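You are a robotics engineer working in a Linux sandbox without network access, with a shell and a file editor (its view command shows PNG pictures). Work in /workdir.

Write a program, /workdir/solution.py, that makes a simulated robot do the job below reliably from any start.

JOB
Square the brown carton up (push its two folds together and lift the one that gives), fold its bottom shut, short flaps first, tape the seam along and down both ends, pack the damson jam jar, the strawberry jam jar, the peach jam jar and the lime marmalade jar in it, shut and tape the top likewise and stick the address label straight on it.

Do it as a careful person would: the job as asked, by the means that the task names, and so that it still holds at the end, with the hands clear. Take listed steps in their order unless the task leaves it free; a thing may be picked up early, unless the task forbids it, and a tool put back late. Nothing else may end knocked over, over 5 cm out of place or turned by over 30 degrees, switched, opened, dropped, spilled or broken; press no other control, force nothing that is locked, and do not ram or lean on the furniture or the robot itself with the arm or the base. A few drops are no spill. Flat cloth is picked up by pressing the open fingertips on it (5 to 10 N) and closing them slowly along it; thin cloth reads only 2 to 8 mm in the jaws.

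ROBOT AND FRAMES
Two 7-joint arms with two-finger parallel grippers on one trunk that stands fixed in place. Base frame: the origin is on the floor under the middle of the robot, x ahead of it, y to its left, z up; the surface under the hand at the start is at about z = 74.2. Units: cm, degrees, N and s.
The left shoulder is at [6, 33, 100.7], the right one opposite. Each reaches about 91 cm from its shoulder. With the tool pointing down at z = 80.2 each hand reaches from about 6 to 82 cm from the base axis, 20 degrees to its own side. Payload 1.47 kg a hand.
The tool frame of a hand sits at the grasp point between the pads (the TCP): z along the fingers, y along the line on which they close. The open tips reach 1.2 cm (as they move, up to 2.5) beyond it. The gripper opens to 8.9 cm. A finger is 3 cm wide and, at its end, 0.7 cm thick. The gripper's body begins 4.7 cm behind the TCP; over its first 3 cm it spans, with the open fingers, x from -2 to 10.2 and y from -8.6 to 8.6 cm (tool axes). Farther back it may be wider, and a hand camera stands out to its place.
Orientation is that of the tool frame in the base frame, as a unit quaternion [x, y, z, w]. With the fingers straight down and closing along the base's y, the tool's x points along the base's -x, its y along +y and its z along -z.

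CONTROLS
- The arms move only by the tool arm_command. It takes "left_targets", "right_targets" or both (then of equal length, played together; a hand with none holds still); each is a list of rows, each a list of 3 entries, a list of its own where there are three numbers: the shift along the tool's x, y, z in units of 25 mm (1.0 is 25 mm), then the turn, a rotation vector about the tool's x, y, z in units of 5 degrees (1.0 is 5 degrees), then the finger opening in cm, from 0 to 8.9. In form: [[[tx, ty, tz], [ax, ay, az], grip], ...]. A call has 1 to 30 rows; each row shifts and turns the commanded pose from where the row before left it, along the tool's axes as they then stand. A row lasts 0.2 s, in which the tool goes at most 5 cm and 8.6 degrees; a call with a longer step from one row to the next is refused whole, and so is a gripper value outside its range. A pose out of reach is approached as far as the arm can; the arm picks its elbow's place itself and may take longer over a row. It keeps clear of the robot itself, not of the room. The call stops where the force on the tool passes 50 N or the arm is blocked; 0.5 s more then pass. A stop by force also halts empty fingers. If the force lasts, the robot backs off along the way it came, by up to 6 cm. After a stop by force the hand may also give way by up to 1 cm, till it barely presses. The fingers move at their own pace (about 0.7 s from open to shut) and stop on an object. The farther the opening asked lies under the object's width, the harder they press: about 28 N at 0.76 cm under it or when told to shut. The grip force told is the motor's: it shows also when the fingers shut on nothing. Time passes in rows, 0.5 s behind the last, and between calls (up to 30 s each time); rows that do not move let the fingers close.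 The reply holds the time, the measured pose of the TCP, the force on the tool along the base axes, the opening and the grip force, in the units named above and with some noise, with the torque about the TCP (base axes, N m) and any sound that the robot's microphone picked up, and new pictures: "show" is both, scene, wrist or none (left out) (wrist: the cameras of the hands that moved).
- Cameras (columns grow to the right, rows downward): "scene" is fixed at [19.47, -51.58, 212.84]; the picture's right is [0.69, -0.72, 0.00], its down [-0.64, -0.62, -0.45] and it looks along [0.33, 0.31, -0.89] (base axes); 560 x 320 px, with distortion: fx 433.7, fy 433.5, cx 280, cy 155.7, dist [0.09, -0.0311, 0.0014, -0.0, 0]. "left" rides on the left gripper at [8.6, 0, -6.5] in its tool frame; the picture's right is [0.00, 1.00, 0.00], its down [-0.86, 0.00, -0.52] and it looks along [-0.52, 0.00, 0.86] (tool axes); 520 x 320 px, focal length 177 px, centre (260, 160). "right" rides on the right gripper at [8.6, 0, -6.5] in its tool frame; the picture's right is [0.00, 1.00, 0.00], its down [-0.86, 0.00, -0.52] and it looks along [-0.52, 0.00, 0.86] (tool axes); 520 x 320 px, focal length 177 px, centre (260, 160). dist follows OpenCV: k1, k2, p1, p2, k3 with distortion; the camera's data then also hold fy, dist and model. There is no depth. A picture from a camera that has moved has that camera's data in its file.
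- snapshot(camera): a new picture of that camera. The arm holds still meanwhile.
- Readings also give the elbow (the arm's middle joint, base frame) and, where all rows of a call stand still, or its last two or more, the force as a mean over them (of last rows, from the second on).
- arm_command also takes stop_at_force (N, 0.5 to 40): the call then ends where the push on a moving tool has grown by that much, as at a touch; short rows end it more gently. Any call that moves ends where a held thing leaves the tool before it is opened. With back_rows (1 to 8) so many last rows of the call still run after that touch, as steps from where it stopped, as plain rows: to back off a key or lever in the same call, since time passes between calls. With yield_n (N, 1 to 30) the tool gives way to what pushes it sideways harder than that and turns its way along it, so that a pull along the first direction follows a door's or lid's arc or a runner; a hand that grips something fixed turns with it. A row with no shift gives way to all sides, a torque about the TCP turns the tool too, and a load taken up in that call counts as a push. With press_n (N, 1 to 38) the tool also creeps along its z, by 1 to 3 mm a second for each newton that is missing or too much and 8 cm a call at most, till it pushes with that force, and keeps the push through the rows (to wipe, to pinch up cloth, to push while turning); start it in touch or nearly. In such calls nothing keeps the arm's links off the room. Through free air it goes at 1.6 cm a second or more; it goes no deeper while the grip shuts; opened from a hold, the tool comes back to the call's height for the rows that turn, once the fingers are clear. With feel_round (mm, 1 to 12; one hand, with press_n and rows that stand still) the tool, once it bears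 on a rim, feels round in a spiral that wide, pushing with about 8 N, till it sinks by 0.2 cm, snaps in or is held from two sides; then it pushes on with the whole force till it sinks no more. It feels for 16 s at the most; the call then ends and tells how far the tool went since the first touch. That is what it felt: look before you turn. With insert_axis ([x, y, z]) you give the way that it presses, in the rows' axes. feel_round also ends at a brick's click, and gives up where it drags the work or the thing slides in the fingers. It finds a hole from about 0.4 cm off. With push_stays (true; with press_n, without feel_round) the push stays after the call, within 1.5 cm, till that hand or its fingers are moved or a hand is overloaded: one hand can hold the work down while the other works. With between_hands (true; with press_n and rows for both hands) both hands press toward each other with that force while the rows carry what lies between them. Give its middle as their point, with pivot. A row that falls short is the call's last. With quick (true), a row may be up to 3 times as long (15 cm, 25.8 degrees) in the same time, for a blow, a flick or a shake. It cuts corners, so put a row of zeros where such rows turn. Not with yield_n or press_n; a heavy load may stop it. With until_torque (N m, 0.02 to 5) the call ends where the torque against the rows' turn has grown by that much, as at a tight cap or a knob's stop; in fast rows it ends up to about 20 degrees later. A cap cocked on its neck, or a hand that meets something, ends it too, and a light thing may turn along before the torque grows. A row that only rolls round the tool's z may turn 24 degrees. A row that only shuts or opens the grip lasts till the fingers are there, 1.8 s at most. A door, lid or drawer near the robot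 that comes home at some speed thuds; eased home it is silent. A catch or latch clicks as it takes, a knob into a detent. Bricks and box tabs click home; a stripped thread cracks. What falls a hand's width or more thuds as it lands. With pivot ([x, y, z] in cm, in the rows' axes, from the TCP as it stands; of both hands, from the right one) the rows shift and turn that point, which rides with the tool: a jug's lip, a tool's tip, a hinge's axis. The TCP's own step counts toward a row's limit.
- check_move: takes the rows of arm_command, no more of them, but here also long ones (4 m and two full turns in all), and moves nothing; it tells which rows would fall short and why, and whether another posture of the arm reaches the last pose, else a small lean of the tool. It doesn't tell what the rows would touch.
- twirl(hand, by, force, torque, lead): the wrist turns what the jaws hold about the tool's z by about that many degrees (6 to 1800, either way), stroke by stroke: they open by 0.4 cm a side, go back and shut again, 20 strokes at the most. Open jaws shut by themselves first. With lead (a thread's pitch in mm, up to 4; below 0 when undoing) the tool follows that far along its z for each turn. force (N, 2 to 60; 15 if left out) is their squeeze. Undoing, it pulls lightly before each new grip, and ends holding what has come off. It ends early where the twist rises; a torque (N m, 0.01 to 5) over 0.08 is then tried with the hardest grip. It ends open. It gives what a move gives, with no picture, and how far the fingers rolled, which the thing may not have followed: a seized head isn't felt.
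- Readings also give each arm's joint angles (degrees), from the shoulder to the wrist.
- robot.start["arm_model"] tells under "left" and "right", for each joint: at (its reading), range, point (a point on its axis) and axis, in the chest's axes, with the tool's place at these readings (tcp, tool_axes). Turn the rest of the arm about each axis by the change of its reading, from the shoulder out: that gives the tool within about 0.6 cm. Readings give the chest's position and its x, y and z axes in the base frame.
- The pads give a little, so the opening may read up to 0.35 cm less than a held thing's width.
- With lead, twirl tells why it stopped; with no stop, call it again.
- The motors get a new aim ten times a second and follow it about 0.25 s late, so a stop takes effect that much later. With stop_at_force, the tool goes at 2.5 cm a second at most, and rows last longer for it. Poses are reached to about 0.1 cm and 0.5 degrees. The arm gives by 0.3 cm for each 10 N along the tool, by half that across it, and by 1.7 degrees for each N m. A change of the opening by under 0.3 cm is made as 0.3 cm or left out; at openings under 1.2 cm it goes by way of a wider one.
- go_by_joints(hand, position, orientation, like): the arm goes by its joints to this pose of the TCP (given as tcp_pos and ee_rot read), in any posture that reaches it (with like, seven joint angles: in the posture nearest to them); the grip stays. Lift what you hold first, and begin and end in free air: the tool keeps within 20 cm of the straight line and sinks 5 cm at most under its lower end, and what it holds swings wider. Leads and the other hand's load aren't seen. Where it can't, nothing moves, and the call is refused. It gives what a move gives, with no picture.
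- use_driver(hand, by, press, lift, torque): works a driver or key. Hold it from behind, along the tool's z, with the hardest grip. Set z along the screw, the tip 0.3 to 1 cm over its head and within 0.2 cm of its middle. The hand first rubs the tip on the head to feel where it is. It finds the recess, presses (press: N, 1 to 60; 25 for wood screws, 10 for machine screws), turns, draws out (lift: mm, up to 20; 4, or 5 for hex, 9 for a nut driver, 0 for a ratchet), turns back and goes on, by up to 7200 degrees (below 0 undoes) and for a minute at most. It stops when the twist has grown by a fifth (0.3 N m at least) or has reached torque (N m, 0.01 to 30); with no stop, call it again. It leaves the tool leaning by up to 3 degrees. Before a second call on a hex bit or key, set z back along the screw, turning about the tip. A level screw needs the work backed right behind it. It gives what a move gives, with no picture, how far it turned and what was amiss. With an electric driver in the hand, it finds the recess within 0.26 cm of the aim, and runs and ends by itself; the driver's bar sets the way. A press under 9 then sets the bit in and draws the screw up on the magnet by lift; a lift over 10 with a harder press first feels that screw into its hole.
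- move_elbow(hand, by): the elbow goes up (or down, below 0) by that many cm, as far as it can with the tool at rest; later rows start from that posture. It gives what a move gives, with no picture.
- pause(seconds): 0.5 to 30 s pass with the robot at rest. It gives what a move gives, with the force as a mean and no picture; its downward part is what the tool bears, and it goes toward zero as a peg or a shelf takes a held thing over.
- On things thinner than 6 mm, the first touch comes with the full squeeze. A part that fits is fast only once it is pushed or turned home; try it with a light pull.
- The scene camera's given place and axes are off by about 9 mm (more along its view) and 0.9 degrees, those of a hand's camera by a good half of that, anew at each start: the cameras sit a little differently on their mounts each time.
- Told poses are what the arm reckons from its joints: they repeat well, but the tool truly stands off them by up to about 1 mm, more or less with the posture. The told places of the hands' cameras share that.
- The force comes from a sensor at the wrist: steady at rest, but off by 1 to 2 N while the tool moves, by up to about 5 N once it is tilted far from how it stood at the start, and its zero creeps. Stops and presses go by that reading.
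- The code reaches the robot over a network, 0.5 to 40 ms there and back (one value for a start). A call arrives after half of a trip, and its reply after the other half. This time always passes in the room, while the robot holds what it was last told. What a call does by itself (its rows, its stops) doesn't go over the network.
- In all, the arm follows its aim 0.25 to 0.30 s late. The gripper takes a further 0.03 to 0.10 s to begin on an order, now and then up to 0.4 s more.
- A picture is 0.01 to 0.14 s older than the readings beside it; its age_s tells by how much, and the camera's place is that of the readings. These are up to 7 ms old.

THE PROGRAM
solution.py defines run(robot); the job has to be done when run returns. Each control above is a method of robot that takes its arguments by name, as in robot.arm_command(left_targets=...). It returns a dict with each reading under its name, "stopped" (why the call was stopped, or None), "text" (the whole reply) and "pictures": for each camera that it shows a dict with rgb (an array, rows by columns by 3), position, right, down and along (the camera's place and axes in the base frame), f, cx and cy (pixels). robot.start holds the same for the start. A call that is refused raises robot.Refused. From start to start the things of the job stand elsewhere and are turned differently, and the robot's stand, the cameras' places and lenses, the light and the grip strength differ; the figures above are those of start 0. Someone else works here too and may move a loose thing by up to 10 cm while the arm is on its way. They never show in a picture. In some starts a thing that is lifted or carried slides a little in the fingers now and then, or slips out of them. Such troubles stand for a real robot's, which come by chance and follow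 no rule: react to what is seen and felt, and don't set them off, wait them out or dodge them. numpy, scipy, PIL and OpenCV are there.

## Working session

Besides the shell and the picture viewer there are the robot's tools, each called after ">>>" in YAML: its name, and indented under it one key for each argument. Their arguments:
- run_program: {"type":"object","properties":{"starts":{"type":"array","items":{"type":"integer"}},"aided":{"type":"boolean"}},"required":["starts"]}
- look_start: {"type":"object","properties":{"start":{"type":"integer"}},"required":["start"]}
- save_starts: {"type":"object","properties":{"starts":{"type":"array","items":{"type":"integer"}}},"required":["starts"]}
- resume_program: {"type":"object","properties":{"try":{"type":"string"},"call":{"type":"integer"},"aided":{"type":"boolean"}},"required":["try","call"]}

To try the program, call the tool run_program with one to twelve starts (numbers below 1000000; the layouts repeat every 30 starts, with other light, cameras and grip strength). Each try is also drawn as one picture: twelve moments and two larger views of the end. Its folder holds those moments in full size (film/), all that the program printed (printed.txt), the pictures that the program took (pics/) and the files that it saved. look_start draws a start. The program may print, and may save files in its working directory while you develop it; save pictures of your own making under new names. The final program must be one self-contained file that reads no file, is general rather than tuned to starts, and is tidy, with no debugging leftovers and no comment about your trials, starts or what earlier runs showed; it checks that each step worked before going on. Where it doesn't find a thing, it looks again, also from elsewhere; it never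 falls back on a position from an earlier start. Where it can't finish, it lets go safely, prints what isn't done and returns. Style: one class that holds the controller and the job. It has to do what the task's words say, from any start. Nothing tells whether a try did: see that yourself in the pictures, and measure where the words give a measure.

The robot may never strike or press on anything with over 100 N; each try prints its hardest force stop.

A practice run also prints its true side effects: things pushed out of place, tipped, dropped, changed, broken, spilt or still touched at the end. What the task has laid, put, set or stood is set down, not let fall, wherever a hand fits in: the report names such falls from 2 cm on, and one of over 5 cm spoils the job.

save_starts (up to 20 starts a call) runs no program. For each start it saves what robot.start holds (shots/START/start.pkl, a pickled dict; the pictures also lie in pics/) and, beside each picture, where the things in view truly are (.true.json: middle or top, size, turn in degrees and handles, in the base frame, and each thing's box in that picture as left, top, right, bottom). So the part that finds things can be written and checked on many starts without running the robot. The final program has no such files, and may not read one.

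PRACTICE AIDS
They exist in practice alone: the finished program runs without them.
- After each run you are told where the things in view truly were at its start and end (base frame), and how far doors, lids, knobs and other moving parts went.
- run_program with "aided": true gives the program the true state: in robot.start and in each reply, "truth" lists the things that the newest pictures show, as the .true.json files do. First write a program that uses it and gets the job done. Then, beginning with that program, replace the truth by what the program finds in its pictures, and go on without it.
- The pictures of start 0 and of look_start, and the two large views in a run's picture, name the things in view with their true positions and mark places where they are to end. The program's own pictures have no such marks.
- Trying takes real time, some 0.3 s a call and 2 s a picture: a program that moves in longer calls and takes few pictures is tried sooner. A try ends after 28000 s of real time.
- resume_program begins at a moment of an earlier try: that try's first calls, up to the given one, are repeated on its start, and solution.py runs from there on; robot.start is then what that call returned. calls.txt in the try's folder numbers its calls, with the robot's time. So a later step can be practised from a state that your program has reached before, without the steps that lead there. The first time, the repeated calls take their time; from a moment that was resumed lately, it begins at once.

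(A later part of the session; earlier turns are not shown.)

```bash
cd /workdir; cat dev/p7_run.py dev/p2_vision.py
```

```text
    # ---------------------------------------------------------------- the job

    def square_carton(self):
        self.find_carton()
        if self.stance == 'flat':
            self.lay_out()
            self.square_up()

    def stand_on_flaps(self):
        if self.stance == 'lying':
            self.turn_carton((0, 1.4), 'on flaps', 15.8)
            self.find_carton()
        self.need(self.stance == 'on flaps', 'the carton did not stay on its flaps')

    def shut_and_tape(self):
        """Fold the upper flaps, the short ones first, and tape their seam."""
        if self.free_flaps().min() > 70 and self.is_taped():
            return
        if self.free_flaps()[1] < 15:
            self.swivel()
        if self.free_flaps()[0] < 30:
            self.fold_short_flaps(106 if self.packed else 118)
            self.find_carton(any_flaps=True)
            self.need(self.free_flaps()[0] > 30, 'the short flaps sprang back')
        if self.free_flaps()[1:].min() < 30:
            self.fold_long_flaps()
        self.hold_flaps_down()
        self.attempt(self.bring_gun, hands=['right'])
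        self.tape_seam()
        self.attempt(self.put_gun_back, hands=['right'])
        self.need(self.is_taped(), 'the tape does not lie along the seam and down both ends')

    def look_without_gun(self):
        self.put_gun_back()
        self.find_carton(any_flaps=True)

    def turn_over(self):
        if self.stance == 'on flaps':
            self.find_carton()
            self.swivel_shut()
            self.turn_carton((0, 0), 'lying', 15)
            self.find_carton()
        if self.stance == 'lying':
            self.turn_carton((-2.5, 1.5), 'upright', 14)
            self.find_carton()
        self.need(self.stance == 'upright', 'the carton did not turn over')

    def open_wide(self):
        self.swivel()
        self.splay_long_flaps()
        self.look_into_carton(any_flaps=True)

    def withdraw(self, hands):
        """Take hands up and away; one that carries nothing opens and goes to its resting place."""
        for hand in hands:
            carries = self.carries(hand) or (hand == 'left' and self.label_in_hand)
            if not carries and self.aim[hand][2] == 0 and 0.2 < self.opening(hand) < 6:
                self.grip(hand, self.opening(hand) + 2)
            self.rise(hand, 102)
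            if not carries:
                self.grip(hand, 8.9)
                self.rest(hand)

    def attempt(self, step, look_again=None, hands=HANDS, tries=5):
        """Do a step; after trouble, draw back, look how things stand and try again."""
        for done in range(tries):
            try:
                if done:
                    self.withdraw(hands)
                    if look_again:
                        look_again()
                return step()
            except Trouble as trouble:
                self.mark('TROUBLE ' + str(trouble))
                if done == tries - 1:
                    raise

    def steps(self):
        """The steps of the job: what each is called, how it is done, and how things are looked at before another try."""
        return [('looking the table over', self.survey, None), ('finding the jars', lambda: self.find_jars(JARS), None),
                ('squaring the carton up', self.square_carton, None),
                ('standing it bottom up', self.stand_on_flaps, self.find_carton),
                ('shutting and taping its bottom', self.shut_and_tape, self.look_without_gun),
                ('turning it over', self.turn_over, self.find_carton), ('opening it wide', self.open_wide, self.find_carton),
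                *((f'packing the {name}', functools.partial(self.pack_jar, name), self.look_into_carton) for name in JARS),
                ('shutting and taping its top', self.shut_and_tape, self.look_without_gun),
                ('sticking the label on', self.stick_label, self.find_carton)]

    def put_down(self):
        """Put back whatever the hands still carry."""
        if self.carries('right') == 'tape gun':
            self.put_gun_down()
        elif self.held:
            hand = self.held[0]
            self.rise(hand, 99)
            self.move(**{hand: [self.raised(hand, self.taken_at[:2], 99), moved(self.taken_at[:2], 4.5 * Z)]})
            self.set_jar_down(hand, self.taken_at, -Z)
        if self.label_in_hand:
            self.rise('left', 99)
            self.move(left=[self.on_feeder(4, 14, 0), self.on_feeder(0, 0.7, 0), self.on_feeder(0, 0.7, 3), self.on_feeder(5, 1, 3)])
            self.label_in_hand = False

    def do_job(self):
        steps = self.steps()
        try:
            while steps:
                self.attempt(*steps[0][1:])
                self.mark('DONE ' + steps[0][0])
                steps.pop(0)
        except Trouble as trouble:
            print(f'Stopped because {trouble}. Not done: {", ".join(step[0] for step in steps)}.')
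        for step in (self.put_down, lambda: self.withdraw(['left']), lambda: self.withdraw(['right'])):
            try:
                self.attempt(step, tries=2)
            except Trouble as trouble:
                print(f'The hands may not be clear, because {trouble}.')

    # ---------------------------------------------------------------- seeing

    def view(self, hand, picture=None):
        """A hand camera's picture with its true place, and with the pixels that no hand or arm hides."""
        picture = picture or self.call('snapshot', camera=hand)['pictures'][hand]
        rgb = cv2.GaussianBlur(picture['rgb'].astype(np.float32) / 255, (0, 0), 0.7)
        view = corrected({'hand': hand, 'rgb': rgb, 'hsv': cv2.cvtColor(rgb * self.white[hand], cv2.COLOR_RGB2HSV), 'f': picture['f'],
                          'place': np.array(picture['position']), 'centre': np.array([picture['cx'], picture['cy']]),
                          'axes': np.column_stack([picture[axis] for axis in ('right', 'down', 'along')])},
                         self.camera_error[hand])
        other = HANDS[hand == 'left']
        position, axes = self.pose(other)
        forearm = np.vstack([block(joint, 6) for joint in (position - WRIST_LENGTH * axes[:, 2],
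                                                           np.array(self.reading[other + '_elbow']))])
        hidden = (placed(hand_shape(min(8.9, self.opening(hand)))[:4], *self.pose(hand))
                  + placed(hand_shape(min(8.9, self.opening(other))), position, axes) + [forearm])
        if self.carries(hand) in JARS:
            hidden += placed([drum(1.5 * Z, 3.2, 4)], *self.pose(hand))
        return {**view, 'clear': drawn(view, hidden) == 0}

    @staticmethod
    def camera_at(hand, target, offset, down=-X):
        """The pose of an open hand whose camera sees a target well clear of the fingers, from as near an offset as it can."""
        place = target + offset
        while True:
            axes = tool_axes(target - place, down) @ turned(Y, 15 + CAMERA_TILT) @ turned(Z, 180)
            pose = place - axes @ CAMERA_PLACE, axes, 8.9
            spare = reach_left_over(hand, pose)
            if 2.5 < spare < 42:
                return pose
            place = place + unit(SHOULDER[hand] + 10 * Z - place) * (1 if spare < 20 else -1)

    def look(self, hand, target, offset, down=-X):
        self.move(**{hand: self.camera_at(hand, target, offset, down)[:2 if self.carries(hand) else 3]})
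        return self.view(hand)

    def survey(self):
        """Look over the table from several places: find the mat and the jars, and calibrate the hands' cameras."""
        self.camera_error = {hand: np.zeros(6) for hand in HANDS}
        self.white = {hand: np.ones(3, np.float32) for hand in HANDS}
        views = [self.view(hand, self.robot.start['pictures'][hand]) for hand in HANDS]
        for hand in HANDS:
            self.rest(hand)
        for target in ([62, -22, MAT_TOP], [55, -40, MAT_TOP], [55, 0, MAT_TOP]):
            views.append(self.look('right', np.array(target), [-3, 0, 48]))
            self.mat = self.fit_mat(views[-1])
            if self.mat is not None:
                break
        self.need(self.mat is not None, 'the packing mat is not to be seen')
        overview, targets = len(views) - 1, {'left': self.mat + 33 * Y, 'right': self.mat - 17 * Y}
        for offset, twist in (((-5, 4, 29), 60), ((-24, 5, 27), -5), ((-7, 0, 40), -10)):
            for hand, target in targets.items():
                self.go(hand, self.camera_at(hand, target, np.multiply(offset, [1, SIDE[hand], 1]),
                                             -heading(SIDE[hand] * twist)), ELBOW_UP)
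            views += [self.view(hand) for hand in HANDS]
        views = self.calibrated(views)
        self.mat = self.fit_mat(views[overview])
        self.mark('mat', self.mat)
        self.set_carton(self.mat, -Y, 'flat')
        self.gun = self.fit_gun(views[-1])
        for view in views[-4::2]:
            self.label = self.fit_label(view, LABEL_HEIGHT) or self.label
            self.note_jars(view)
        for hand in HANDS:
            self.rest(hand)

    def calibrated(self, views):
        """Set the cameras' errors and tints from the first views, and give these views as they truly are."""
        self.camera_error = mount_errors(views)
        self.mark('calibrated', *self.camera_error.values())
        for view in views[-2:]:
            table = view['clear'] & (drawn(view, [block(self.mat, [16, 45, 0])]) > 0) & colourless(view)
            tint = np.median(view['rgb'][table & (view['hsv'][..., 2] < 0.95)], axis=0)
            self.white[view['hand']] = tint.mean() / tint
        return [{**corrected(view, self.camera_error[view['hand']]),
                 'hsv': cv2.cvtColor(view['rgb'] * self.white[view['hand']], cv2.COLOR_RGB2HSV)} for view in views]

    @staticmethod
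    def fit_mat(view):
        """The middle of the green mat; or None."""
        green = [on_level(view, patch, MAT_TOP) for patch in patches(coloured(view, 'mat'), 300)]
        if not green or len(green[0]) < 1000:
            return None
        points = np.vstack([part for part in green if np.linalg.norm(part.mean(0) - green[0].mean(0)) < 45])
        covered = grown(coloured(view, 'card') | coloured(view, 'red'), 2)
        values, _ = fit([(coloured(view, 'mat'), view['clear'] & ~covered)],
                        lambda values: [drawn(view, [block(np.r_[values, MAT_TOP], MAT_HALF_SIZE)])],
                        np.percentile(points[:, :2], [0.5, 99.5], axis=0).mean(0), [5, 5])
        return np.r_[values, MAT_TOP]

    def on_table(self, point):
        return abs(point[0] - self.mat[0]) < 19 and -45 < point[1] - self.mat[1] < 56

    def near_mat(self, point):
        return abs(point[0] - self.mat[0]) < 18 and abs(point[1] - self.mat[1]) < 28

    def card_in(self, view):
        """The pixels that show card, and those that tell whether they do."""
        card = grown(~grown(~coloured(view, 'card'), 1), 1)
        card = ~grown(~grown(card, 3), 3)
        counts = view['clear'] & (card | ~binary_fill_holes(card))
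        if self.gun:
            counts = counts & (drawn(view, placed([drum(GUN_ROLL, 6, 3)], self.gun[0], turned(Z, self.gun[1]))) == 0)
        return card, counts

    def free_end(self, stance):
        """Whether it is the bottom (0) or the top (1) whose flaps can be handled."""
        return int(stance == 'upright' or (stance == 'lying' and self.leans[0].min() > 70))

    def fit_carton(self, views, stance, any_flaps):
        """How well the carton, standing so, fits some pictures, and then its middle, direction, skew and free flaps' leans."""
        def outline(values):
            leans = self.leans.copy()
            leans[self.free_end(stance)] = np.clip(values[4:], -110, 90)
            shape = placed(carton_shape(stance, values[3], leans), np.r_[values[:2], height], turned(Z, values[2]))
            return [drawn(view, shape) for view in views]

        height, targets = MAT_TOP + MIDDLE_HEIGHT[stance], [self.card_in(view) for view in views]
        may_skew = stance in ('flat', 'on flaps') and self.leans[0].min() < 30
        places = [np.r_[self.middle[:2], bearing(self.u)]]
        for patch in patches(np.all(targets[0], axis=0), 1500)[:3]:
            points = on_level(views[0], patch, height + (0 if stance == 'flat' else LID))
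            place, size, angle = cv2.minAreaRect(points[:, :2].astype(np.float32))
            turn = (angle + 90 * (size[1] > size[0]) - bearing(self.u) + 90) % 180 - 90
            if self.near_mat(place):
                places += [np.r_[place, bearing(self.u) + more] for more in (turn, 0)]
        flaps = self.leans[self.free_end(stance)]
        guesses = [flaps] + [[flaps[0], 0, 0], [flaps[0], 45, 45]] * any_flaps
        spread = np.r_[9, 9, 30, 10 if may_skew else 0.3, [0.1 + 40 * any_flaps] * 3]
        best = 0, stance, None
        for place in places:
            for guess in guesses:
                values, agreement = fit(targets, outline, np.r_[place, 0, guess], spread)
                self.mark('carton fit', stance, values, agreement)
                if agreement > best[0] and self.near_mat(values):
                    best = agreement, stance, values
            if best[0] > GOOD_FIT:
                break
        return best

    def find_carton(self, beside_left=False, any_flaps=False):
        """Look where the carton is, in which of the stances that it may have, and on request how its flaps lean.

        From above alone, leaning flaps look like a shift of the carton; so they are looked at from its end too.
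        """
        for aside in (0, 0, 8 * Z - 6 * X, 8 * Z - 10 * Y):
            offset = {'flat': -2 * X + 32 * Z, 'lying': -17 * X + 27 * Z, 'on flaps': -3 * X + 35 * Z,
                      'upright': -1 * X + 41 * Z}[self.stance]
            offset, down = (8 * self.u - 4 * self.v + 28 * Z, -self.v) if beside_left else (offset, -X)
            views = [self.look('right', self.middle, offset + aside, down)]
            if any_flaps:
                views.append(self.look('left', self.middle + 3 * Z, 20 * Z - 28 * self.u + aside, -self.u))
                self.rest('left')
            agreement, stance, values = max((self.fit_carton(views, stance, any_flaps) for stance in self.possible_stances),
                                            key=lambda one: one[0])
            if agreement > GOOD_FIT - 0.03 * any_flaps:
                before = self.middle
                self.set_carton(values, heading(values[2]), stance)
                if np.linalg.norm(self.middle - before) < 6:
                    self.skew, self.possible_stances = values[3], {stance}
                    if any_flaps:
                        self.free_flaps()[:] = 90 if min(values[5:]) > 70 else np.clip(values[4:], -110, 90)
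                    return views[0]
        self.need(False, 'the carton is not to be seen as it should stand')

    def fit_gun(self, view):
        """The middle and the direction of the tape gun where it lies; or None."""
        def outline(values):
            return [drawn(view, placed(gun_shape(), np.r_[values[:2], GUN_HEIGHT], turned(Z, values[2])))]

        red = coloured(view, 'red')
        parts = [on_level(view, patch, GUN_HEIGHT + 2).mean(0) for patch in patches(red & view['clear'], 150)[:5]]
        found = []
        for core, handle in itertools.permutations(parts, 2):
            if 8 < np.linalg.norm(core - handle) < 16 and self.on_table(core):
                yaw = bearing(core - handle) - 11
                guess = np.r_[(core - turned(Z, yaw) @ GUN_ROLL)[:2], yaw]
                found.append(fit([(red, view['clear'])], outline, guess, [3, 3, 20], (5, 2)))
        values, agreement = max(found, key=lambda one: one[1], default=(None, 0))
        self.mark('gun fit', values, agreement)
        return (np.r_[values[:2], GUN_HEIGHT], values[2]) if agreement > 0.7 else None

    def find_gun(self):
        place = self.gun[0] if self.gun else self.mat - 32 * Y
        for offset in ([-6, 0, 32], [-6, 0, 32], [-10, 0, 45], [-10, 15, 45], [-10, -15, 45]):
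            found = self.fit_gun(self.look('right', place, offset))
            if found and np.linalg.norm(found[0] - place) < 6:
                self.gun = found
                return
            place = found[0] if found else place
        self.need(False, 'the tape gun is not to be seen')

    def find_gun_in_hand(self):
        """Look how the gun hangs between the fingers, and so where its roller is. Tells whether it is well held."""
        view, (position, axes) = self.view('right'), self.pose('right')

        def in_hand(sag, along, deeper):
            turn = turned(Y, -sag) @ DOWN
            return turn @ ([along, 0, deeper] - GUN_GRIP), turn

        def outline(values):
            return [drawn(view, placed(placed(gun_shape()[:1], *in_hand(*values)), position, axes))]

        counts = view['clear'] & ~grown(drawn(view, placed(placed(gun_shape()[1:], *in_hand(GUN_SAG, 0, 0)), position, axes)) > 0, 8)
        values, agreement = fit([(coloured(view, 'red'), counts)], outline, [GUN_SAG, 0, 0], [10, 2, 0.3])
        self.mark('gun in hand', values, agreement)
        place, turn = in_hand(*values)
        self.gun_axes, self.roller = turn @ DOWN, place + turn @ GUN_ROLLER
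        return agreement > 0.8 and abs(values[0] - GUN_SAG) < 10 and abs(values[1]) < 2.5

    def fit_jar(self, view, name):
        """The middle of a jar that stands upright on the table, in full view but for the label's overhang; or None."""
        def outline(values):
            """The lid has the jar's colour, and the glass under it may have."""
            lid = drum(np.r_[values, TABLE_TOP + JAR_HEIGHT - 0.5], LID_RADIUS, 0.5)
            jar = drum(np.r_[values, TABLE_TOP + JAR_HEIGHT / 2], LID_RADIUS, JAR_HEIGHT / 2)
            return [np.maximum(drawn(view, [lid]), drawn(view, [jar]) * (0.3 + 0.5 * seen))]

        seen, counts, found = coloured(view, name), view['clear'], []
        hidden = ~np.pad(counts[1:-1, 1:-1], 1)
        if self.label:
            counts = counts & (drawn(view, [block(self.label[0], LABEL_HALF_SIZE + 0.2, turned(Z, self.label[1]))]) == 0)
        for patch in patches(seen & counts, 60)[:6]:
            guess = on_level(view, patch, TABLE_TOP + 0.8 * JAR_HEIGHT).mean(0)
            at_carton = all(abs([self.u, self.v] @ (guess - self.middle)) < [HALF_LENGTH + 2, HALF_WIDTH + 2])
            if self.on_table(guess) and not at_carton and not (self.gun and np.linalg.norm(guess - self.gun[0]) < 16):
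                values, agreement = fit([(seen, counts)], outline, guess[:2], [2, 2], (5, 2))
                inside = outline(values)[0] > 0.5
                if (inside & hidden).sum() < 0.01 * inside.sum():
                    found.append((agreement * grown(inside, 3)[tuple(np.int32(patch).T[::-1])].mean(), values))
        agreement, values = max(found, key=lambda one: one[0], default=(0, None))
        self.mark('fit ' + name, values, agreement)
        return np.r_[values, TABLE_TOP + JAR_HEIGHT / 2] if agreement > 0.7 else None

    def note_jars(self, view):
        for name in JARS:
            place = None if name in self.packed else self.fit_jar(view, name)
            if place is not None:
                self.jars[name] = place

    def jar_in_carton(self, view, name):
        """Where in the carton (s, t) a disc as large as a lid shows a jar's colour more vividly than all round it; or None.

        Card looks faintly like peach, so that jar has to stand out more.
        """
        grid = np.stack(np.meshgrid(np.arange(-55, 56), np.arange(-40, 41)), axis=-1) / 5
        pixels = np.float32(project(view, self.at(grid[..., :1], grid[..., 1:], JAR_HEIGHT - SHORT_HINGE)) - 0.5)
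        chroma = np.float32(coloured(view, name) * view['clear'] * view['hsv'][..., 1] * view['hsv'][..., 2])
        radius = np.linalg.norm(grid[25:-25, 40:-40], axis=-1)
        disc, ring = (cv2.filter2D(cv2.remap(chroma, pixels, None, cv2.INTER_LINEAR), -1, area / area.sum())
                      for area in (radius < LID_RADIUS - 0.3, (radius > LID_RADIUS + 0.3) & (radius < 3)))
        contrast = (disc - ring) / (disc + 0.1) * (abs(grid) < [HALF_LENGTH - 2, HALF_WIDTH - 2]).all(-1)
        self.mark('lid ' + name, grid.reshape(-1, 2)[contrast.argmax()], contrast.max())
        return grid.reshape(-1, 2)[contrast.argmax()] if contrast.max() > (0.73 if 'peach' in name else 0.4) else None

    def look_into_carton(self, any_flaps=False):
        """Find the open carton, and note where in it the jars are."""
        view = self.find_carton(any_flaps=any_flaps)
        for name in self.lifted - set(map(self.carries, HANDS)):
            place = self.jar_in_carton(view, name)
            if place is not None:
                self.packed[name] = place
                self.jars.pop(name, None)

    @staticmethod
    def stripes(view, height):
        """The middle and the crosswise direction of each red patch on a level that could be the label's stripe."""
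        found = []
        for patch in patches(grown(coloured(view, 'red'), 2), 80)[:8]:
            points = on_level(view, patch, height)[:, :2]
            variances, directions = np.linalg.eigh(np.cov(points.T))
            width, length = np.sqrt(12 * np.abs(variances))
            if 5 < length < 11 and width < 3.5:
                found.append(np.r_[points.mean(0), (bearing(directions[:, 0]) + 90) % 180 - 90])
        return found

    def fit_label(self, view, height):
        """The middle and the direction of the label, lying level; or None."""
        def outline(values):
            return [drawn(view, [block(np.r_[values[:2], height], LABEL_HALF_SIZE, turned(Z, values[2]))])]

        found, value = [], view['hsv'][..., 2]
        for guess in filter(self.on_table, self.stripes(view, height)):
            paper = colourless(view) & (value > 0.62 * np.percentile(value[outline(guess)[0] > 0], 80))
            printed = drawn(view, [block(np.r_[guess[:2], height], LABEL_HALF_SIZE - [1.2, 0.8, 0], turned(Z, guess[2]))])
            found.append(fit([(paper | (printed > 0), view['clear'])], outline, guess, [1.5, 1.5, 6], (3, 1.5)))
        values, agreement = max(found, key=lambda one: one[1], default=(None, 0))
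        self.mark('label fit', values, agreement)
        return (np.r_[values[:2], height], values[2]) if agreement > 0.7 else None

    def shows_tape(self, view, stations):
        """Whether the carton's colour is much deeper at each of these places (s, h) on the seam than beside it."""
        def depth(s, t, h):
            column, row = project(view, self.at(s, t, h))
            return cv2.getRectSubPix(view['hsv'][..., 1], (3, 3), (column, row)).mean()

        more = [min(depth(s, t, h) for t in (-0.5, 0.5)) - min(depth(s, t, h) for t in (-5.2, 5.2)) for s, h in stations]
        self.mark('tape', np.array(more))
        return min(more) > 0.08
```

```bash
cd /workdir; cat dev/p3_box.py; cat dev/r.sh dev/t.sh dev/b.sh dev/x1.py dev/j.py
```

```text
    # ---------------------------------------------------------------- places

    def at(self, s, t, h):
        return self.middle + s * self.u + t * self.v + h * Z

    def set_carton(self, place, u, state):
        self.middle = np.array([place[0], place[1], MAT_TOP + MIDDLE_HEIGHT[state]])
        self.u, self.v, self.stance = u, np.cross(Z, u), state
        self.possible_stances.add(state)

    def room_for(self, pose, touching):
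        """How far a hand at this pose stays from the things on the table, but for the one that it is to touch."""
        def gap(middle, half, yaw=0):
            beyond = abs((points - middle) @ turned(Z, yaw)) - half
            return (np.linalg.norm(np.maximum(beyond, 0), axis=1) + np.minimum(beyond.max(1), 0)).min()

        points = pose[0] + hand_outline(pose[2]) @ pose[1].T
        gaps = {'leaflets': gap(self.mat + [33, 0, 10], [15, 80, 10]),
                'carton': gap(self.at(0, 0, 3.3), [10.4, 7.4 - FLAP * sin(self.leans[1].min()), 8.3], bearing(self.u))}
        if self.gun:
            gaps['tape gun'] = gap(self.gun[0], [15.3, 6.3, 2.9], self.gun[1])
        if self.label:
            gaps['feeder'] = gap(self.label[0] + 2.6 * heading(self.label[1]) - 4 * Z, [5.9, 6, 4.2], self.label[1])
            gaps['label'] = gap(self.label[0] + 0.8 * Z, LABEL_HALF_SIZE + [0.5, 0.5, 1.4], self.label[1])
        for name, place in self.jars.items():
            apart = np.linalg.norm((points - place)[:, :2], axis=1) - JAR_RADIUS
            gaps[name] = np.maximum(apart, points[:, 2] - place[2] - JAR_HEIGHT / 2).min()
        return min(size for name, size in gaps.items() if name != touching)

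    def best_on_mat(self, merit):
        return max((self.mat + [x, y, 0] for x in range(-8, 5) for y in range(-5, 8)), key=merit)

    def turning_place(self):
        """Where both hands have reach and room at the carton's ends all through a turn."""
        def merit(place):
            poses = [item for roll, height in ((ROLL, 8.9), (ROLL + 90, 7.4))
                     for item in self.clamping(place + height * Z, -Y, roll, 12).items()]
            spare = [min(reach_left_over(hand, pose) - 1.5, self.room_for(pose, 'carton'), 2) for hand, pose in poses]
            return min(spare) + 0.1 * sum(spare) - 0.03 * (place[0] - 57) ** 2 - 0.004 * (place[1] - self.mat[1]) ** 2

        return self.best_on_mat(merit)

    def working_place(self):
        """Place and direction of the carton that suit the left hand's hold and the right hand's pass with the gun."""
        def merit(place):
            left, right = (np.linalg.norm((place - SHOULDER[hand])[:2]) for hand in HANDS)
            jars = min((np.linalg.norm((place - jar)[:2]) for jar in self.jars.values()), default=30)
            return -(max(0, left - 77) ** 2 + 0.3 * max(0, 74 - left) ** 2 + 2 * (right - 57) ** 2 + 2 * max(0, 25 - jars) ** 2
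                     + 0.05 * (place[1] - self.mat[1]) ** 2 + 30 * (place[0] < self.mat[0] - 7))

        place = self.best_on_mat(merit)
        return place, heading(bearing(place - SHOULDER['right']) - 54.5)

    # ---------------------------------------------------------------- squaring up and turning

    def lay_out(self):
        """Slide the flat carton, under two fingertips, to where both hands can get at its folds."""
        goal = np.array([np.clip(57, self.mat[0] - 7, self.mat[0] - 1), self.mat[1] - 3.7, self.middle[2]])
        for _ in range(4):
            if np.linalg.norm(self.middle - goal) < 1.3 and abs(bearing(self.v)) < 3:
                return
            touch = by_tips(self.at(0, 0, 0), leaning(X, 0, self.v), 7)
            self.move(right=[moved(touch, 12 * Z), moved(touch, 2 * Z)])
            self.move(right=moved(touch, -Z), stop_at_force=4)
            self.move(right=(np.r_[goal[:2], self.pose('right')[0][2]], DOWN), step=1, turn=3, press_n=6)
            self.shift('right', 6 * Z)
            self.mark('dragged')
            self.set_carton(goal, -Y, 'flat')
            self.find_carton()
        self.need(np.linalg.norm(self.middle - goal) < 3, 'the flat carton would not slide into place')

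    def square_up(self):
        """Push the folds together, lift the right one, and fold the walls over till they stay square."""
        u, v = self.u, self.v

        back = np.interp(np.linalg.norm((self.middle - SHOULDER['left'])[:2]), [76, 90], [0, 25])

        def left_axes(tilt):
            return turned(u, back * np.interp(tilt, [8, 40], [1, 0.6])) @ leaning(-u, tilt, v)

        def squeeze(force, rows, lift=0.0):
            self.move(left=(None,), right=(self.pose('right')[0] + lift * Z,), rows=rows, press_n=force,
                      between_hands=True)
            return np.linalg.norm(self.tips('left') - self.tips('right'))

        start = {hand: by_tips(self.at(-SIDE[hand] * (FLAT_HALF_LENGTH + 1.7), 0, 0.9), axes)
                 for hand, axes in (('left', left_axes(8)), ('right', leaning(-u, 3, v)))}
        self.move(**{hand: [moved(pose, 14 * Z), pose] for hand, pose in start.items()})
        for hand in HANDS:
            self.shift(hand, -3 * Z, stop_at_force=3)
            self.need(self.tips(hand)[2] - 1.5 * abs(start[hand][1][2, 0]) < MAT_TOP + 0.6, 'a hand came down on the flat carton')
            self.shift(hand, 0.1 * Z)
        self.mark('floor')
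        squeeze(12, 8)
        flat = squeeze(12, 4, lift=1)
        self.mark('flat')
        squeeze(22, 5)
        for force, lift in ((22, 3), (28, 0), (33, 0), (38, 0), (38, 1)):
            gave = squeeze(force, 8, lift) < flat - 0.3
            self.mark('lifted')
            if gave:
                break
        self.need(gave, 'no fold of the carton gave')
        self.possible_stances.add('lying')
        squeeze(7, 8)
        self.mark('eased')
        stop = self.tips('left')
        hinge = stop + (2 * HALF_LENGTH + 0.9) * u
        hinge[2] = MAT_TOP + CARD
        first = np.degrees(np.arcsin((self.tips('right')[2] + 0.75 - hinge[2]) / (2 * HALF_WIDTH)))

        def slide(angle):
            return u * np.interp(angle, [25, 70], [0, 7])

        def on_fold(angle, off=0.0):
            axes = leaning(u, np.interp(angle, [20, 60, 85, 135], [-3, 10, 5, -30]), v)
            fold = hinge + slide(angle) + (2 * HALF_WIDTH + off) * (cos(angle) * u + sin(angle) * Z)
            return by_tips(fold + 0.95 * axes[:, 1] + np.interp(angle, [20, 50], [0.75, 1.4]) * axes[:, 2], axes)

        angles = np.linspace(first, 86, 13)[1:]
        self.move(left=[by_tips(stop + slide(a), left_axes(np.interp(a, [35, 85], [8, 40]))) for a in angles],
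                  right=[on_fold(a) for a in angles])
        self.mark('arc')
        self.move(left=[(self.pose('left')[0] - 3 * u + 14 * Z,), (self.pose('left')[0] - 14 * u + 24 * Z,)])
        self.move(right=[on_fold(a) for a in np.linspace(90, 131, 11)], on=True)
        self.mark('over')
        self.call('pause', seconds=8)
        way = [on_fold(*step) for step in ((126, 0.6), (122, 1), (118, 1.4), (114, 1.8), (110, 2.4), (106, 3.2))]
        self.move(right=way + [moved(way[-1], 3 * u + 10 * Z)], on=True)
        self.mark('released')
        self.set_carton(hinge + slide(90) - (HALF_LENGTH + 1.5) * u, u, 'lying')
        self.find_carton()
        self.need(self.stance == 'lying', 'the carton sprang back flat')

    @staticmethod
    def clamping(point, u, roll, gap):
        """Both hands' shut fingers on the carton's ends, `gap` from a point between them and rolled about u."""
        v = np.cross(Z, u)
        out, poses = cos(roll) * Z + sin(roll) * v, {}
        for hand in HANDS:
            axes = tool_axes(SIDE[hand] * cos(40) * u - sin(40) * out, cos(roll) * v - sin(roll) * Z)
            pad = 0.7 * axes[:, 1] * np.sign(axes[:, 1] @ out)
            poses[hand] = by_tips(point - SIDE[hand] * gap * u - pad, axes)
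        return poses

    def turn_carton(self, hold, state, carry):
        """Take the carton between the hands and turn it a quarter, its near side going up.

        `hold` is the (t, h) of the points on its ends, and `carry` how high they are carried.
        """
        def both(poses, **options):
            return self.move(**{hand: [pose[hand] for pose in poses] for hand in HANDS}, **options)

        clamp, point, u, half = self.clamping, self.at(0, *hold), self.u, HALF_LENGTH + CARD
        for hand, pose in clamp(point + 28 * Z, u, ROLL, half + 8).items():
            self.go(hand, pose, ELBOW_WIDE[hand])
        both([clamp(point + 9 * Z, u, ROLL, half + 3)])
        self.need(both([clamp(point, u, ROLL, half + 2)], stop_at_force=10), 'a hand came down on the carton')
        both([clamp(point, u, ROLL, half + 0.3)], step=0.6)
        self.move(left=(None,), right=(None,), rows=8, press_n=10, between_hands=True)
        self.mark('clamped')
        slack = [self.pose(hand)[0] - pose[0] for hand, pose in clamp(point, u, ROLL, half).items()]
        point, half = point + (slack[0] + slack[1]) / 2, half + (slack[1] - slack[0]) @ u / 2
        self.set_carton(self.turning_place(), -Y, state)
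        end = self.at(0, hold[1], -hold[0])
        way = [clamp(np.r_[(point + (end - point) * f)[:2], MAT_TOP + carry], unit(u + (self.u - u) * f), 90 * f + ROLL, half)
               for f in np.linspace(0, 1, 13)]
        both(way, step=2, press_n=10, between_hands=True)
        self.mark('turned')
        self.need(np.linalg.norm(self.tips('left') - self.tips('right')) > 2 * half - 2, 'the carton slipped out of the hands')
        both([clamp(end + 0.3 * Z, self.u, ROLL + 90, half)], step=2, press_n=10, between_hands=True)
        both([clamp(end - 0.4 * Z, self.u, ROLL + 90, half)], step=0.3)
        self.mark('down')
        both([clamp(end, self.u, ROLL + 90, half + 1.6)], step=0.8)
        both([clamp(end + 16 * Z - 5 * X, self.u, 0, half + 4)])
        for hand in HANDS:
            self.rest(hand)

    def swivel(self):
        """Drag the open carton by its near long flap to the working place."""
        place, u = self.working_place()
        start, first = self.middle, self.u
        if np.linalg.norm((place - start)[:2]) < 2.5 and first @ u > cos(4):
            return

        def on_flap(f, back, opening):
            along, lean = unit(first + (u - first) * f), self.free_flaps()[1]
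            across = np.cross(Z, along)
            flap = cos(lean) * Z + sin(lean) * across
            hinge = np.r_[(start + (place - start) * f)[:2], start[2] + LONG_HINGE] - (HALF_WIDTH + CARD / 2) * across
            return by_tips(hinge + (3 + back) * flap, tool_axes(-flap, along))[:2] + (opening,)

        self.move(right=[on_flap(0, 9, 4), on_flap(0, 0, 4)])
        self.need(0.2 < self.grip('right', 0) < 0.7, 'the right hand missed the near flap')
        self.mark('pinched')
        self.move(right=[on_flap(f, 0, 0) for f in np.linspace(0, 1, 9)], step=1.5, turn=5)
        self.grip('right', 4)
        self.move(right=on_flap(1, 9, 4))
        self.set_carton(place, u, self.stance)
        self.find_carton()

    def swivel_shut(self):
        """Drag the shut carton to the turning place, each hand pressing on one end of its lid."""
        start, first, place = self.middle, self.u, self.turning_place()
        if np.linalg.norm((place - start)[:2]) < 3 and -first[1] > cos(8):
            return

        def on_lid(hand, f, height):
            u = unit(first + (-Y - first) * f)
            middle = np.r_[(start + (place - start) * f)[:2], start[2]]
            v = np.cross(Z, u)
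            axes = leaning(-u, 40, v) if hand == 'left' else leaning(-v, 25, v)
            return by_tips(middle - SIDE[hand] * 7 * u + (LID + height) * Z, axes)

        self.move(**{hand: [on_lid(hand, 0, 12), on_lid(hand, 0, 1.6)] for hand in HANDS}, hold=2)
        height = {}
        for hand in HANDS:
            self.need(self.bear(hand, -6 * Z, self.force(hand)), 'a hand missed the lid of the carton')
            height[hand] = self.aim[hand][0][2] - on_lid(hand, 0, 0)[0][2]
        self.mark('on lid')
        self.move(**{hand: [on_lid(hand, f, height[hand]) for f in np.linspace(0, 1, 9)] for hand in HANDS},
                  step=1.2, turn=4, on=True)
        self.mark('swivelled')
        self.move(**{hand: on_lid(hand, 1, 10) for hand in HANDS})
        self.rest('left')
        self.set_carton(place, -Y, self.stance)
        self.find_carton()

    # ---------------------------------------------------------------- flaps

    def free_flaps(self):
        return self.leans[self.free_end(self.stance)]

    @staticmethod
    def against_flap(hinge, out, axes, angle, radius):
        """Shut fingers on a flap that stands `angle` from upright, to fold it away from the side `out`."""
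        along, face = cos(angle) * Z - sin(angle) * out, cos(angle) * out + sin(angle) * Z
        flat = np.degrees(np.arctan2(-axes[2, 2], -axes[:, 2] @ out))
        radius = min(5.6, radius + 1.5 * (1 - cos(angle - flat)) * np.sign(flat - angle))
        return by_tips(hinge + radius * along + face * (CARD + 1.5 * abs(face @ axes[:, 0]) + 0.7 * abs(face @ axes[:, 1])),
                       axes)

    def pinching_flap(self, angle, opening, back=0.0, s=-7, slant=60):
        """The left hand on the far long flap, which leans in by an angle; the fingers slant toward its right end."""
        along, face = cos(angle) * Z - sin(angle) * self.v, cos(angle) * self.v + sin(angle) * Z
        axes = tool_axes(sin(slant) * self.u - cos(slant) * along, along)
        tips = self.at(s, HALF_WIDTH, LONG_HINGE) + CARD / 2 * face + 4.9 * along
        return by_tips(tips - back * axes[:, 2], axes)[:2] + (opening,)

    def pinch_far_flap(self, pose):
        self.move(left=pose, step=2)
        self.need(0.2 < self.grip('left', 0) < 0.7, 'the left hand missed the far flap')
        self.mark('pinched')

    def fold_short_flaps(self, over):
        """Fold both short flaps in at once, and so far that they stay low when let go."""
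        u = self.u
        back = np.interp(np.linalg.norm((self.middle - SHOULDER['right'])[:2]), [55, 61, 66], [5, 16, 24])
        axes = {'left': leaning(-u, 40, u), 'right': leaning(-self.v, back, u)}

        def way(hand, angles):
            hinge = self.at(-SIDE[hand] * HALF_LENGTH, 5 * sin(back) * (hand == 'right'), SHORT_HINGE)
            return [self.against_flap(hinge, -SIDE[hand] * u, axes[hand], angle, 4.6) for angle in angles]

        self.move(**{hand: [moved(way(hand, [-18])[0], 5.5 * Z)] + way(hand, [-18]) for hand in HANDS})
        self.mark('short ready')
        self.move(**{hand: way(hand, np.linspace(0, over, 9)) for hand in HANDS}, step=1.2)
        self.mark('short over')
        self.call('pause', seconds=20)
        self.move(**{hand: way(hand, over - np.arange(15, 61, 15)) for hand in HANDS}, step=1.5, on=True)
        self.move(left=(self.pose('left')[0] + 10 * Z - 10 * u + 8 * self.v,), right=(self.pose('right')[0] + 10 * Z,))
        self.free_flaps()[0] = 55
        self.mark('short released')

    def fold_long_flaps(self):
        """Fold the long flaps over the short ones; the right hand ends holding the near one down."""
        u, v, (near, far) = self.u, self.v, -self.free_flaps()[1:]

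        def on_short_flaps(height, opening):
            return by_tips(self.at(0, -2.4, LONG_HINGE + height), leaning(u, 0, -v), opening)

        def on_near_flap(s, angle):
            return self.against_flap(self.at(s, -HALF_WIDTH, LONG_HINGE), -v, leaning(-v, 25, -v), angle, 4.9)

        ready = self.pinching_flap(-far, 4, back=7)
        self.go('left', moved(ready, 12 * Z), LEFT_POSTURE['pinching'])
        self.move(left=[moved(ready, 5 * Z), ready], right=[on_short_flaps(10, 8.9), on_short_flaps(4.5, 8.9)])
        self.move(right=[on_short_flaps(3, 8.9), on_short_flaps(1.5, 8.2), on_short_flaps(-0.4, 7.6)], step=1)
        self.mark('shorts held')
        self.pinch_far_flap(self.pinching_flap(-far, 4))
        if not self.move(left=[self.pinching_flap(angle, 0) for angle in np.linspace(-far, 56, 9)[1:]], turn=5, stop_at_force=13):
            self.move(left=self.pinching_flap(-far, 0), turn=5)
            self.need(False, 'the far flap would not fold')
        self.mark('far flap')
        self.move(right=on_short_flaps(2, 7.6), step=1)
        ready = on_near_flap(-2, -20 - near)
        self.move(right=[on_short_flaps(10, 7.6), moved(ready, 9 * Z - 2.5 * v), moved(ready, -2.5 * v), ready])
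        self.mark('near ready')
        self.move(right=[on_near_flap(-2, angle) for angle in np.arange(75, -near - 1, -15)[::-1]], step=1.2)
        self.mark('near flap')
        self.move(right=[on_near_flap(-2, angle) for angle in (60, 45, 25)]
                  + [on_near_flap(4.5, angle) for angle in (25, 45, 60, 75, 90, 96)], step=1.5, on=True)
        self.mark('near held')
        self.move(left=[self.pinching_flap(angle, 0) for angle in (48, 40, 30)], turn=5, on=True)
        self.grip('left', 2.5)
        self.move(left=self.pinching_flap(30, 2.5, back=6), step=2)

    def hold_flaps_down(self):
        """Press both half shut long flaps flat with the left hand's two fingers, and keep them so."""
        def on_long_flaps(angle):
            axes = leaning(-self.u, 50, Z)
            t, h = HALF_WIDTH - 5.2 * sin(angle) + CARD * cos(angle), LONG_HINGE + 5.2 * cos(angle) + CARD * sin(angle)
            return by_tips(self.at(-6, 0, h) + 1.5 * axes[:, 0], axes, min(8.9, 2 * t))

        if np.linalg.norm(self.tips('left') - self.middle) > 30:
            self.go('left', moved(on_long_flaps(20), 12 * Z), LEFT_POSTURE['pressing'])
        self.move(left=[moved(on_long_flaps(20), 4 * Z), on_long_flaps(20)])
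        free = self.force('left')
        self.mark('over')
        self.move(left=[on_long_flaps(angle) for angle in (30, 45, 60, 75, 90, 93)], step=0.6, hold=2)
        self.free_flaps()[:] = 90
        self.mark('hold')
        if self.tips('right')[2] < self.middle[2] + LID + 5:
            self.shift('right', 12 * Z - 10 * self.v)
        self.need(self.bear('left', -18 * Z, free), 'the left hand missed the long flaps')
        self.mark('shut')
        self.need(self.tips('left')[2] - self.middle[2] < LID + (1.05 if self.packed else 1.4), 'the long flaps do not lie flat')

    def splay_long_flaps(self):
        """Bend both long flaps outward at once, to make room for the gripper."""
        def on_near_flap(angle):
            hinge = self.at(0, -HALF_WIDTH - CARD, LONG_HINGE)
            return self.against_flap(hinge, self.v, leaning(-self.v, 8, -self.v), angle, 4.9)

        def on_far_flap(angle, opening, back=0.0):
            return self.pinching_flap(-0.9 * angle, opening, back, s=-4, slant=40)

        def bend(angles, **options):
            self.move(left=[on_far_flap(angle, 0) for angle in angles], right=[on_near_flap(angle) for angle in angles],
                      step=1.3, turn=5, **options)

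        self.move(left=[on_far_flap(0, 4, 12), on_far_flap(0, 4, 5)],
                  right=[moved(on_near_flap(-14), 6 * Z), on_near_flap(-14)])
        self.pinch_far_flap(on_far_flap(0, 4))
        bend(np.linspace(0, 70, 7))
        self.mark('splayed')
        self.call('pause', seconds=6)
        bend((55, 40, 25), on=True)
        self.leans[1, 1:] = -33, -28
        self.grip('left', 3)
        self.move(left=[on_far_flap(25, 3, 5), on_far_flap(25, 3, 14)],
                  right=[on_near_flap(5), moved(on_near_flap(5), 10 * Z)])
        self.rest('left')
#!/bin/bash
# r.sh try call xN.py : build for resume_program with the packer's state after that call
cd /workdir; python3 - "$1" "$2" > /tmp/state.py <<'P'
import pickle,sys,base64
f=open(f'/workdir/runs/{sys.argv[1]}/states.pkl','rb')
while True:
    n,d=pickle.load(f)
    if n==int(sys.argv[2]): break
print('STATE=%r'%base64.b64encode(pickle.dumps(d)))
P
dev/b.sh /tmp/state.py $3
#!/bin/bash
# troubles and milestones of the last n runs
cd /workdir; date; for R in $(ls -d runs/* | tail -${1:-1}); do echo "== $R $(grep -c DONE $R/log.txt) steps; $(tail -1 $R/calls.txt | cut -d' ' -f1-3)"; grep -E "TROUBLE|!!|label on lid" $R/log.txt | grep -v "row 1'\]" | sed -E 's/ L\[.*//; s/; the commanded pose is now the measured one//; s/out of reach, approached as far as the arm can//' | awk '{k=$0; gsub(/[-0-9.]+/,"",k); if (k!=p) print; else n++; p=k} END{if(n)print "  (+" n " alike)"}' | cut -c1-${2:-200} | head -${3:-12}; tail -1 $R/printed.txt | cut -c1-100; done
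#!/bin/bash
cd /workdir; cat dev/p[0-9]_*.py dev/truth.py "$@" > solution.py; python3 -m py_compile solution.py
def run(robot):
    b=Dev(robot); b.peek=('released','down','short released','shut','cut','swivelled','splayed','jar down','laid','let go')
    b.do_job(); b.state()
# j.py run first last : right arm joints per call
import pickle,sys,numpy as np,glob
f=open(glob.glob('/workdir/runs/'+sys.argv[1]+'*')[0]+'/calls.pkl','rb'); h=sys.argv[4] if len(sys.argv)>4 else 'right'
while True:
    try: d=pickle.load(f)
    except EOFError: break
    if int(sys.argv[2])<=d['n']<=int(sys.argv[3]) and d['name']!='snapshot':
        a=d['after']; print(d['n'],d['name'][:6],len(d['kw'].get(h+'_targets',[])) or '',str([int(x) for x in a[h+'_joint angles']]).replace(' ',''),'e',np.round(a[h+'_elbow']).astype(int),'p',np.round(a[h+'_tcp_pos']).astype(int),'F',np.round(a[h+'_contact_force']).astype(int),(a['stopped'] or '')[:30])
```

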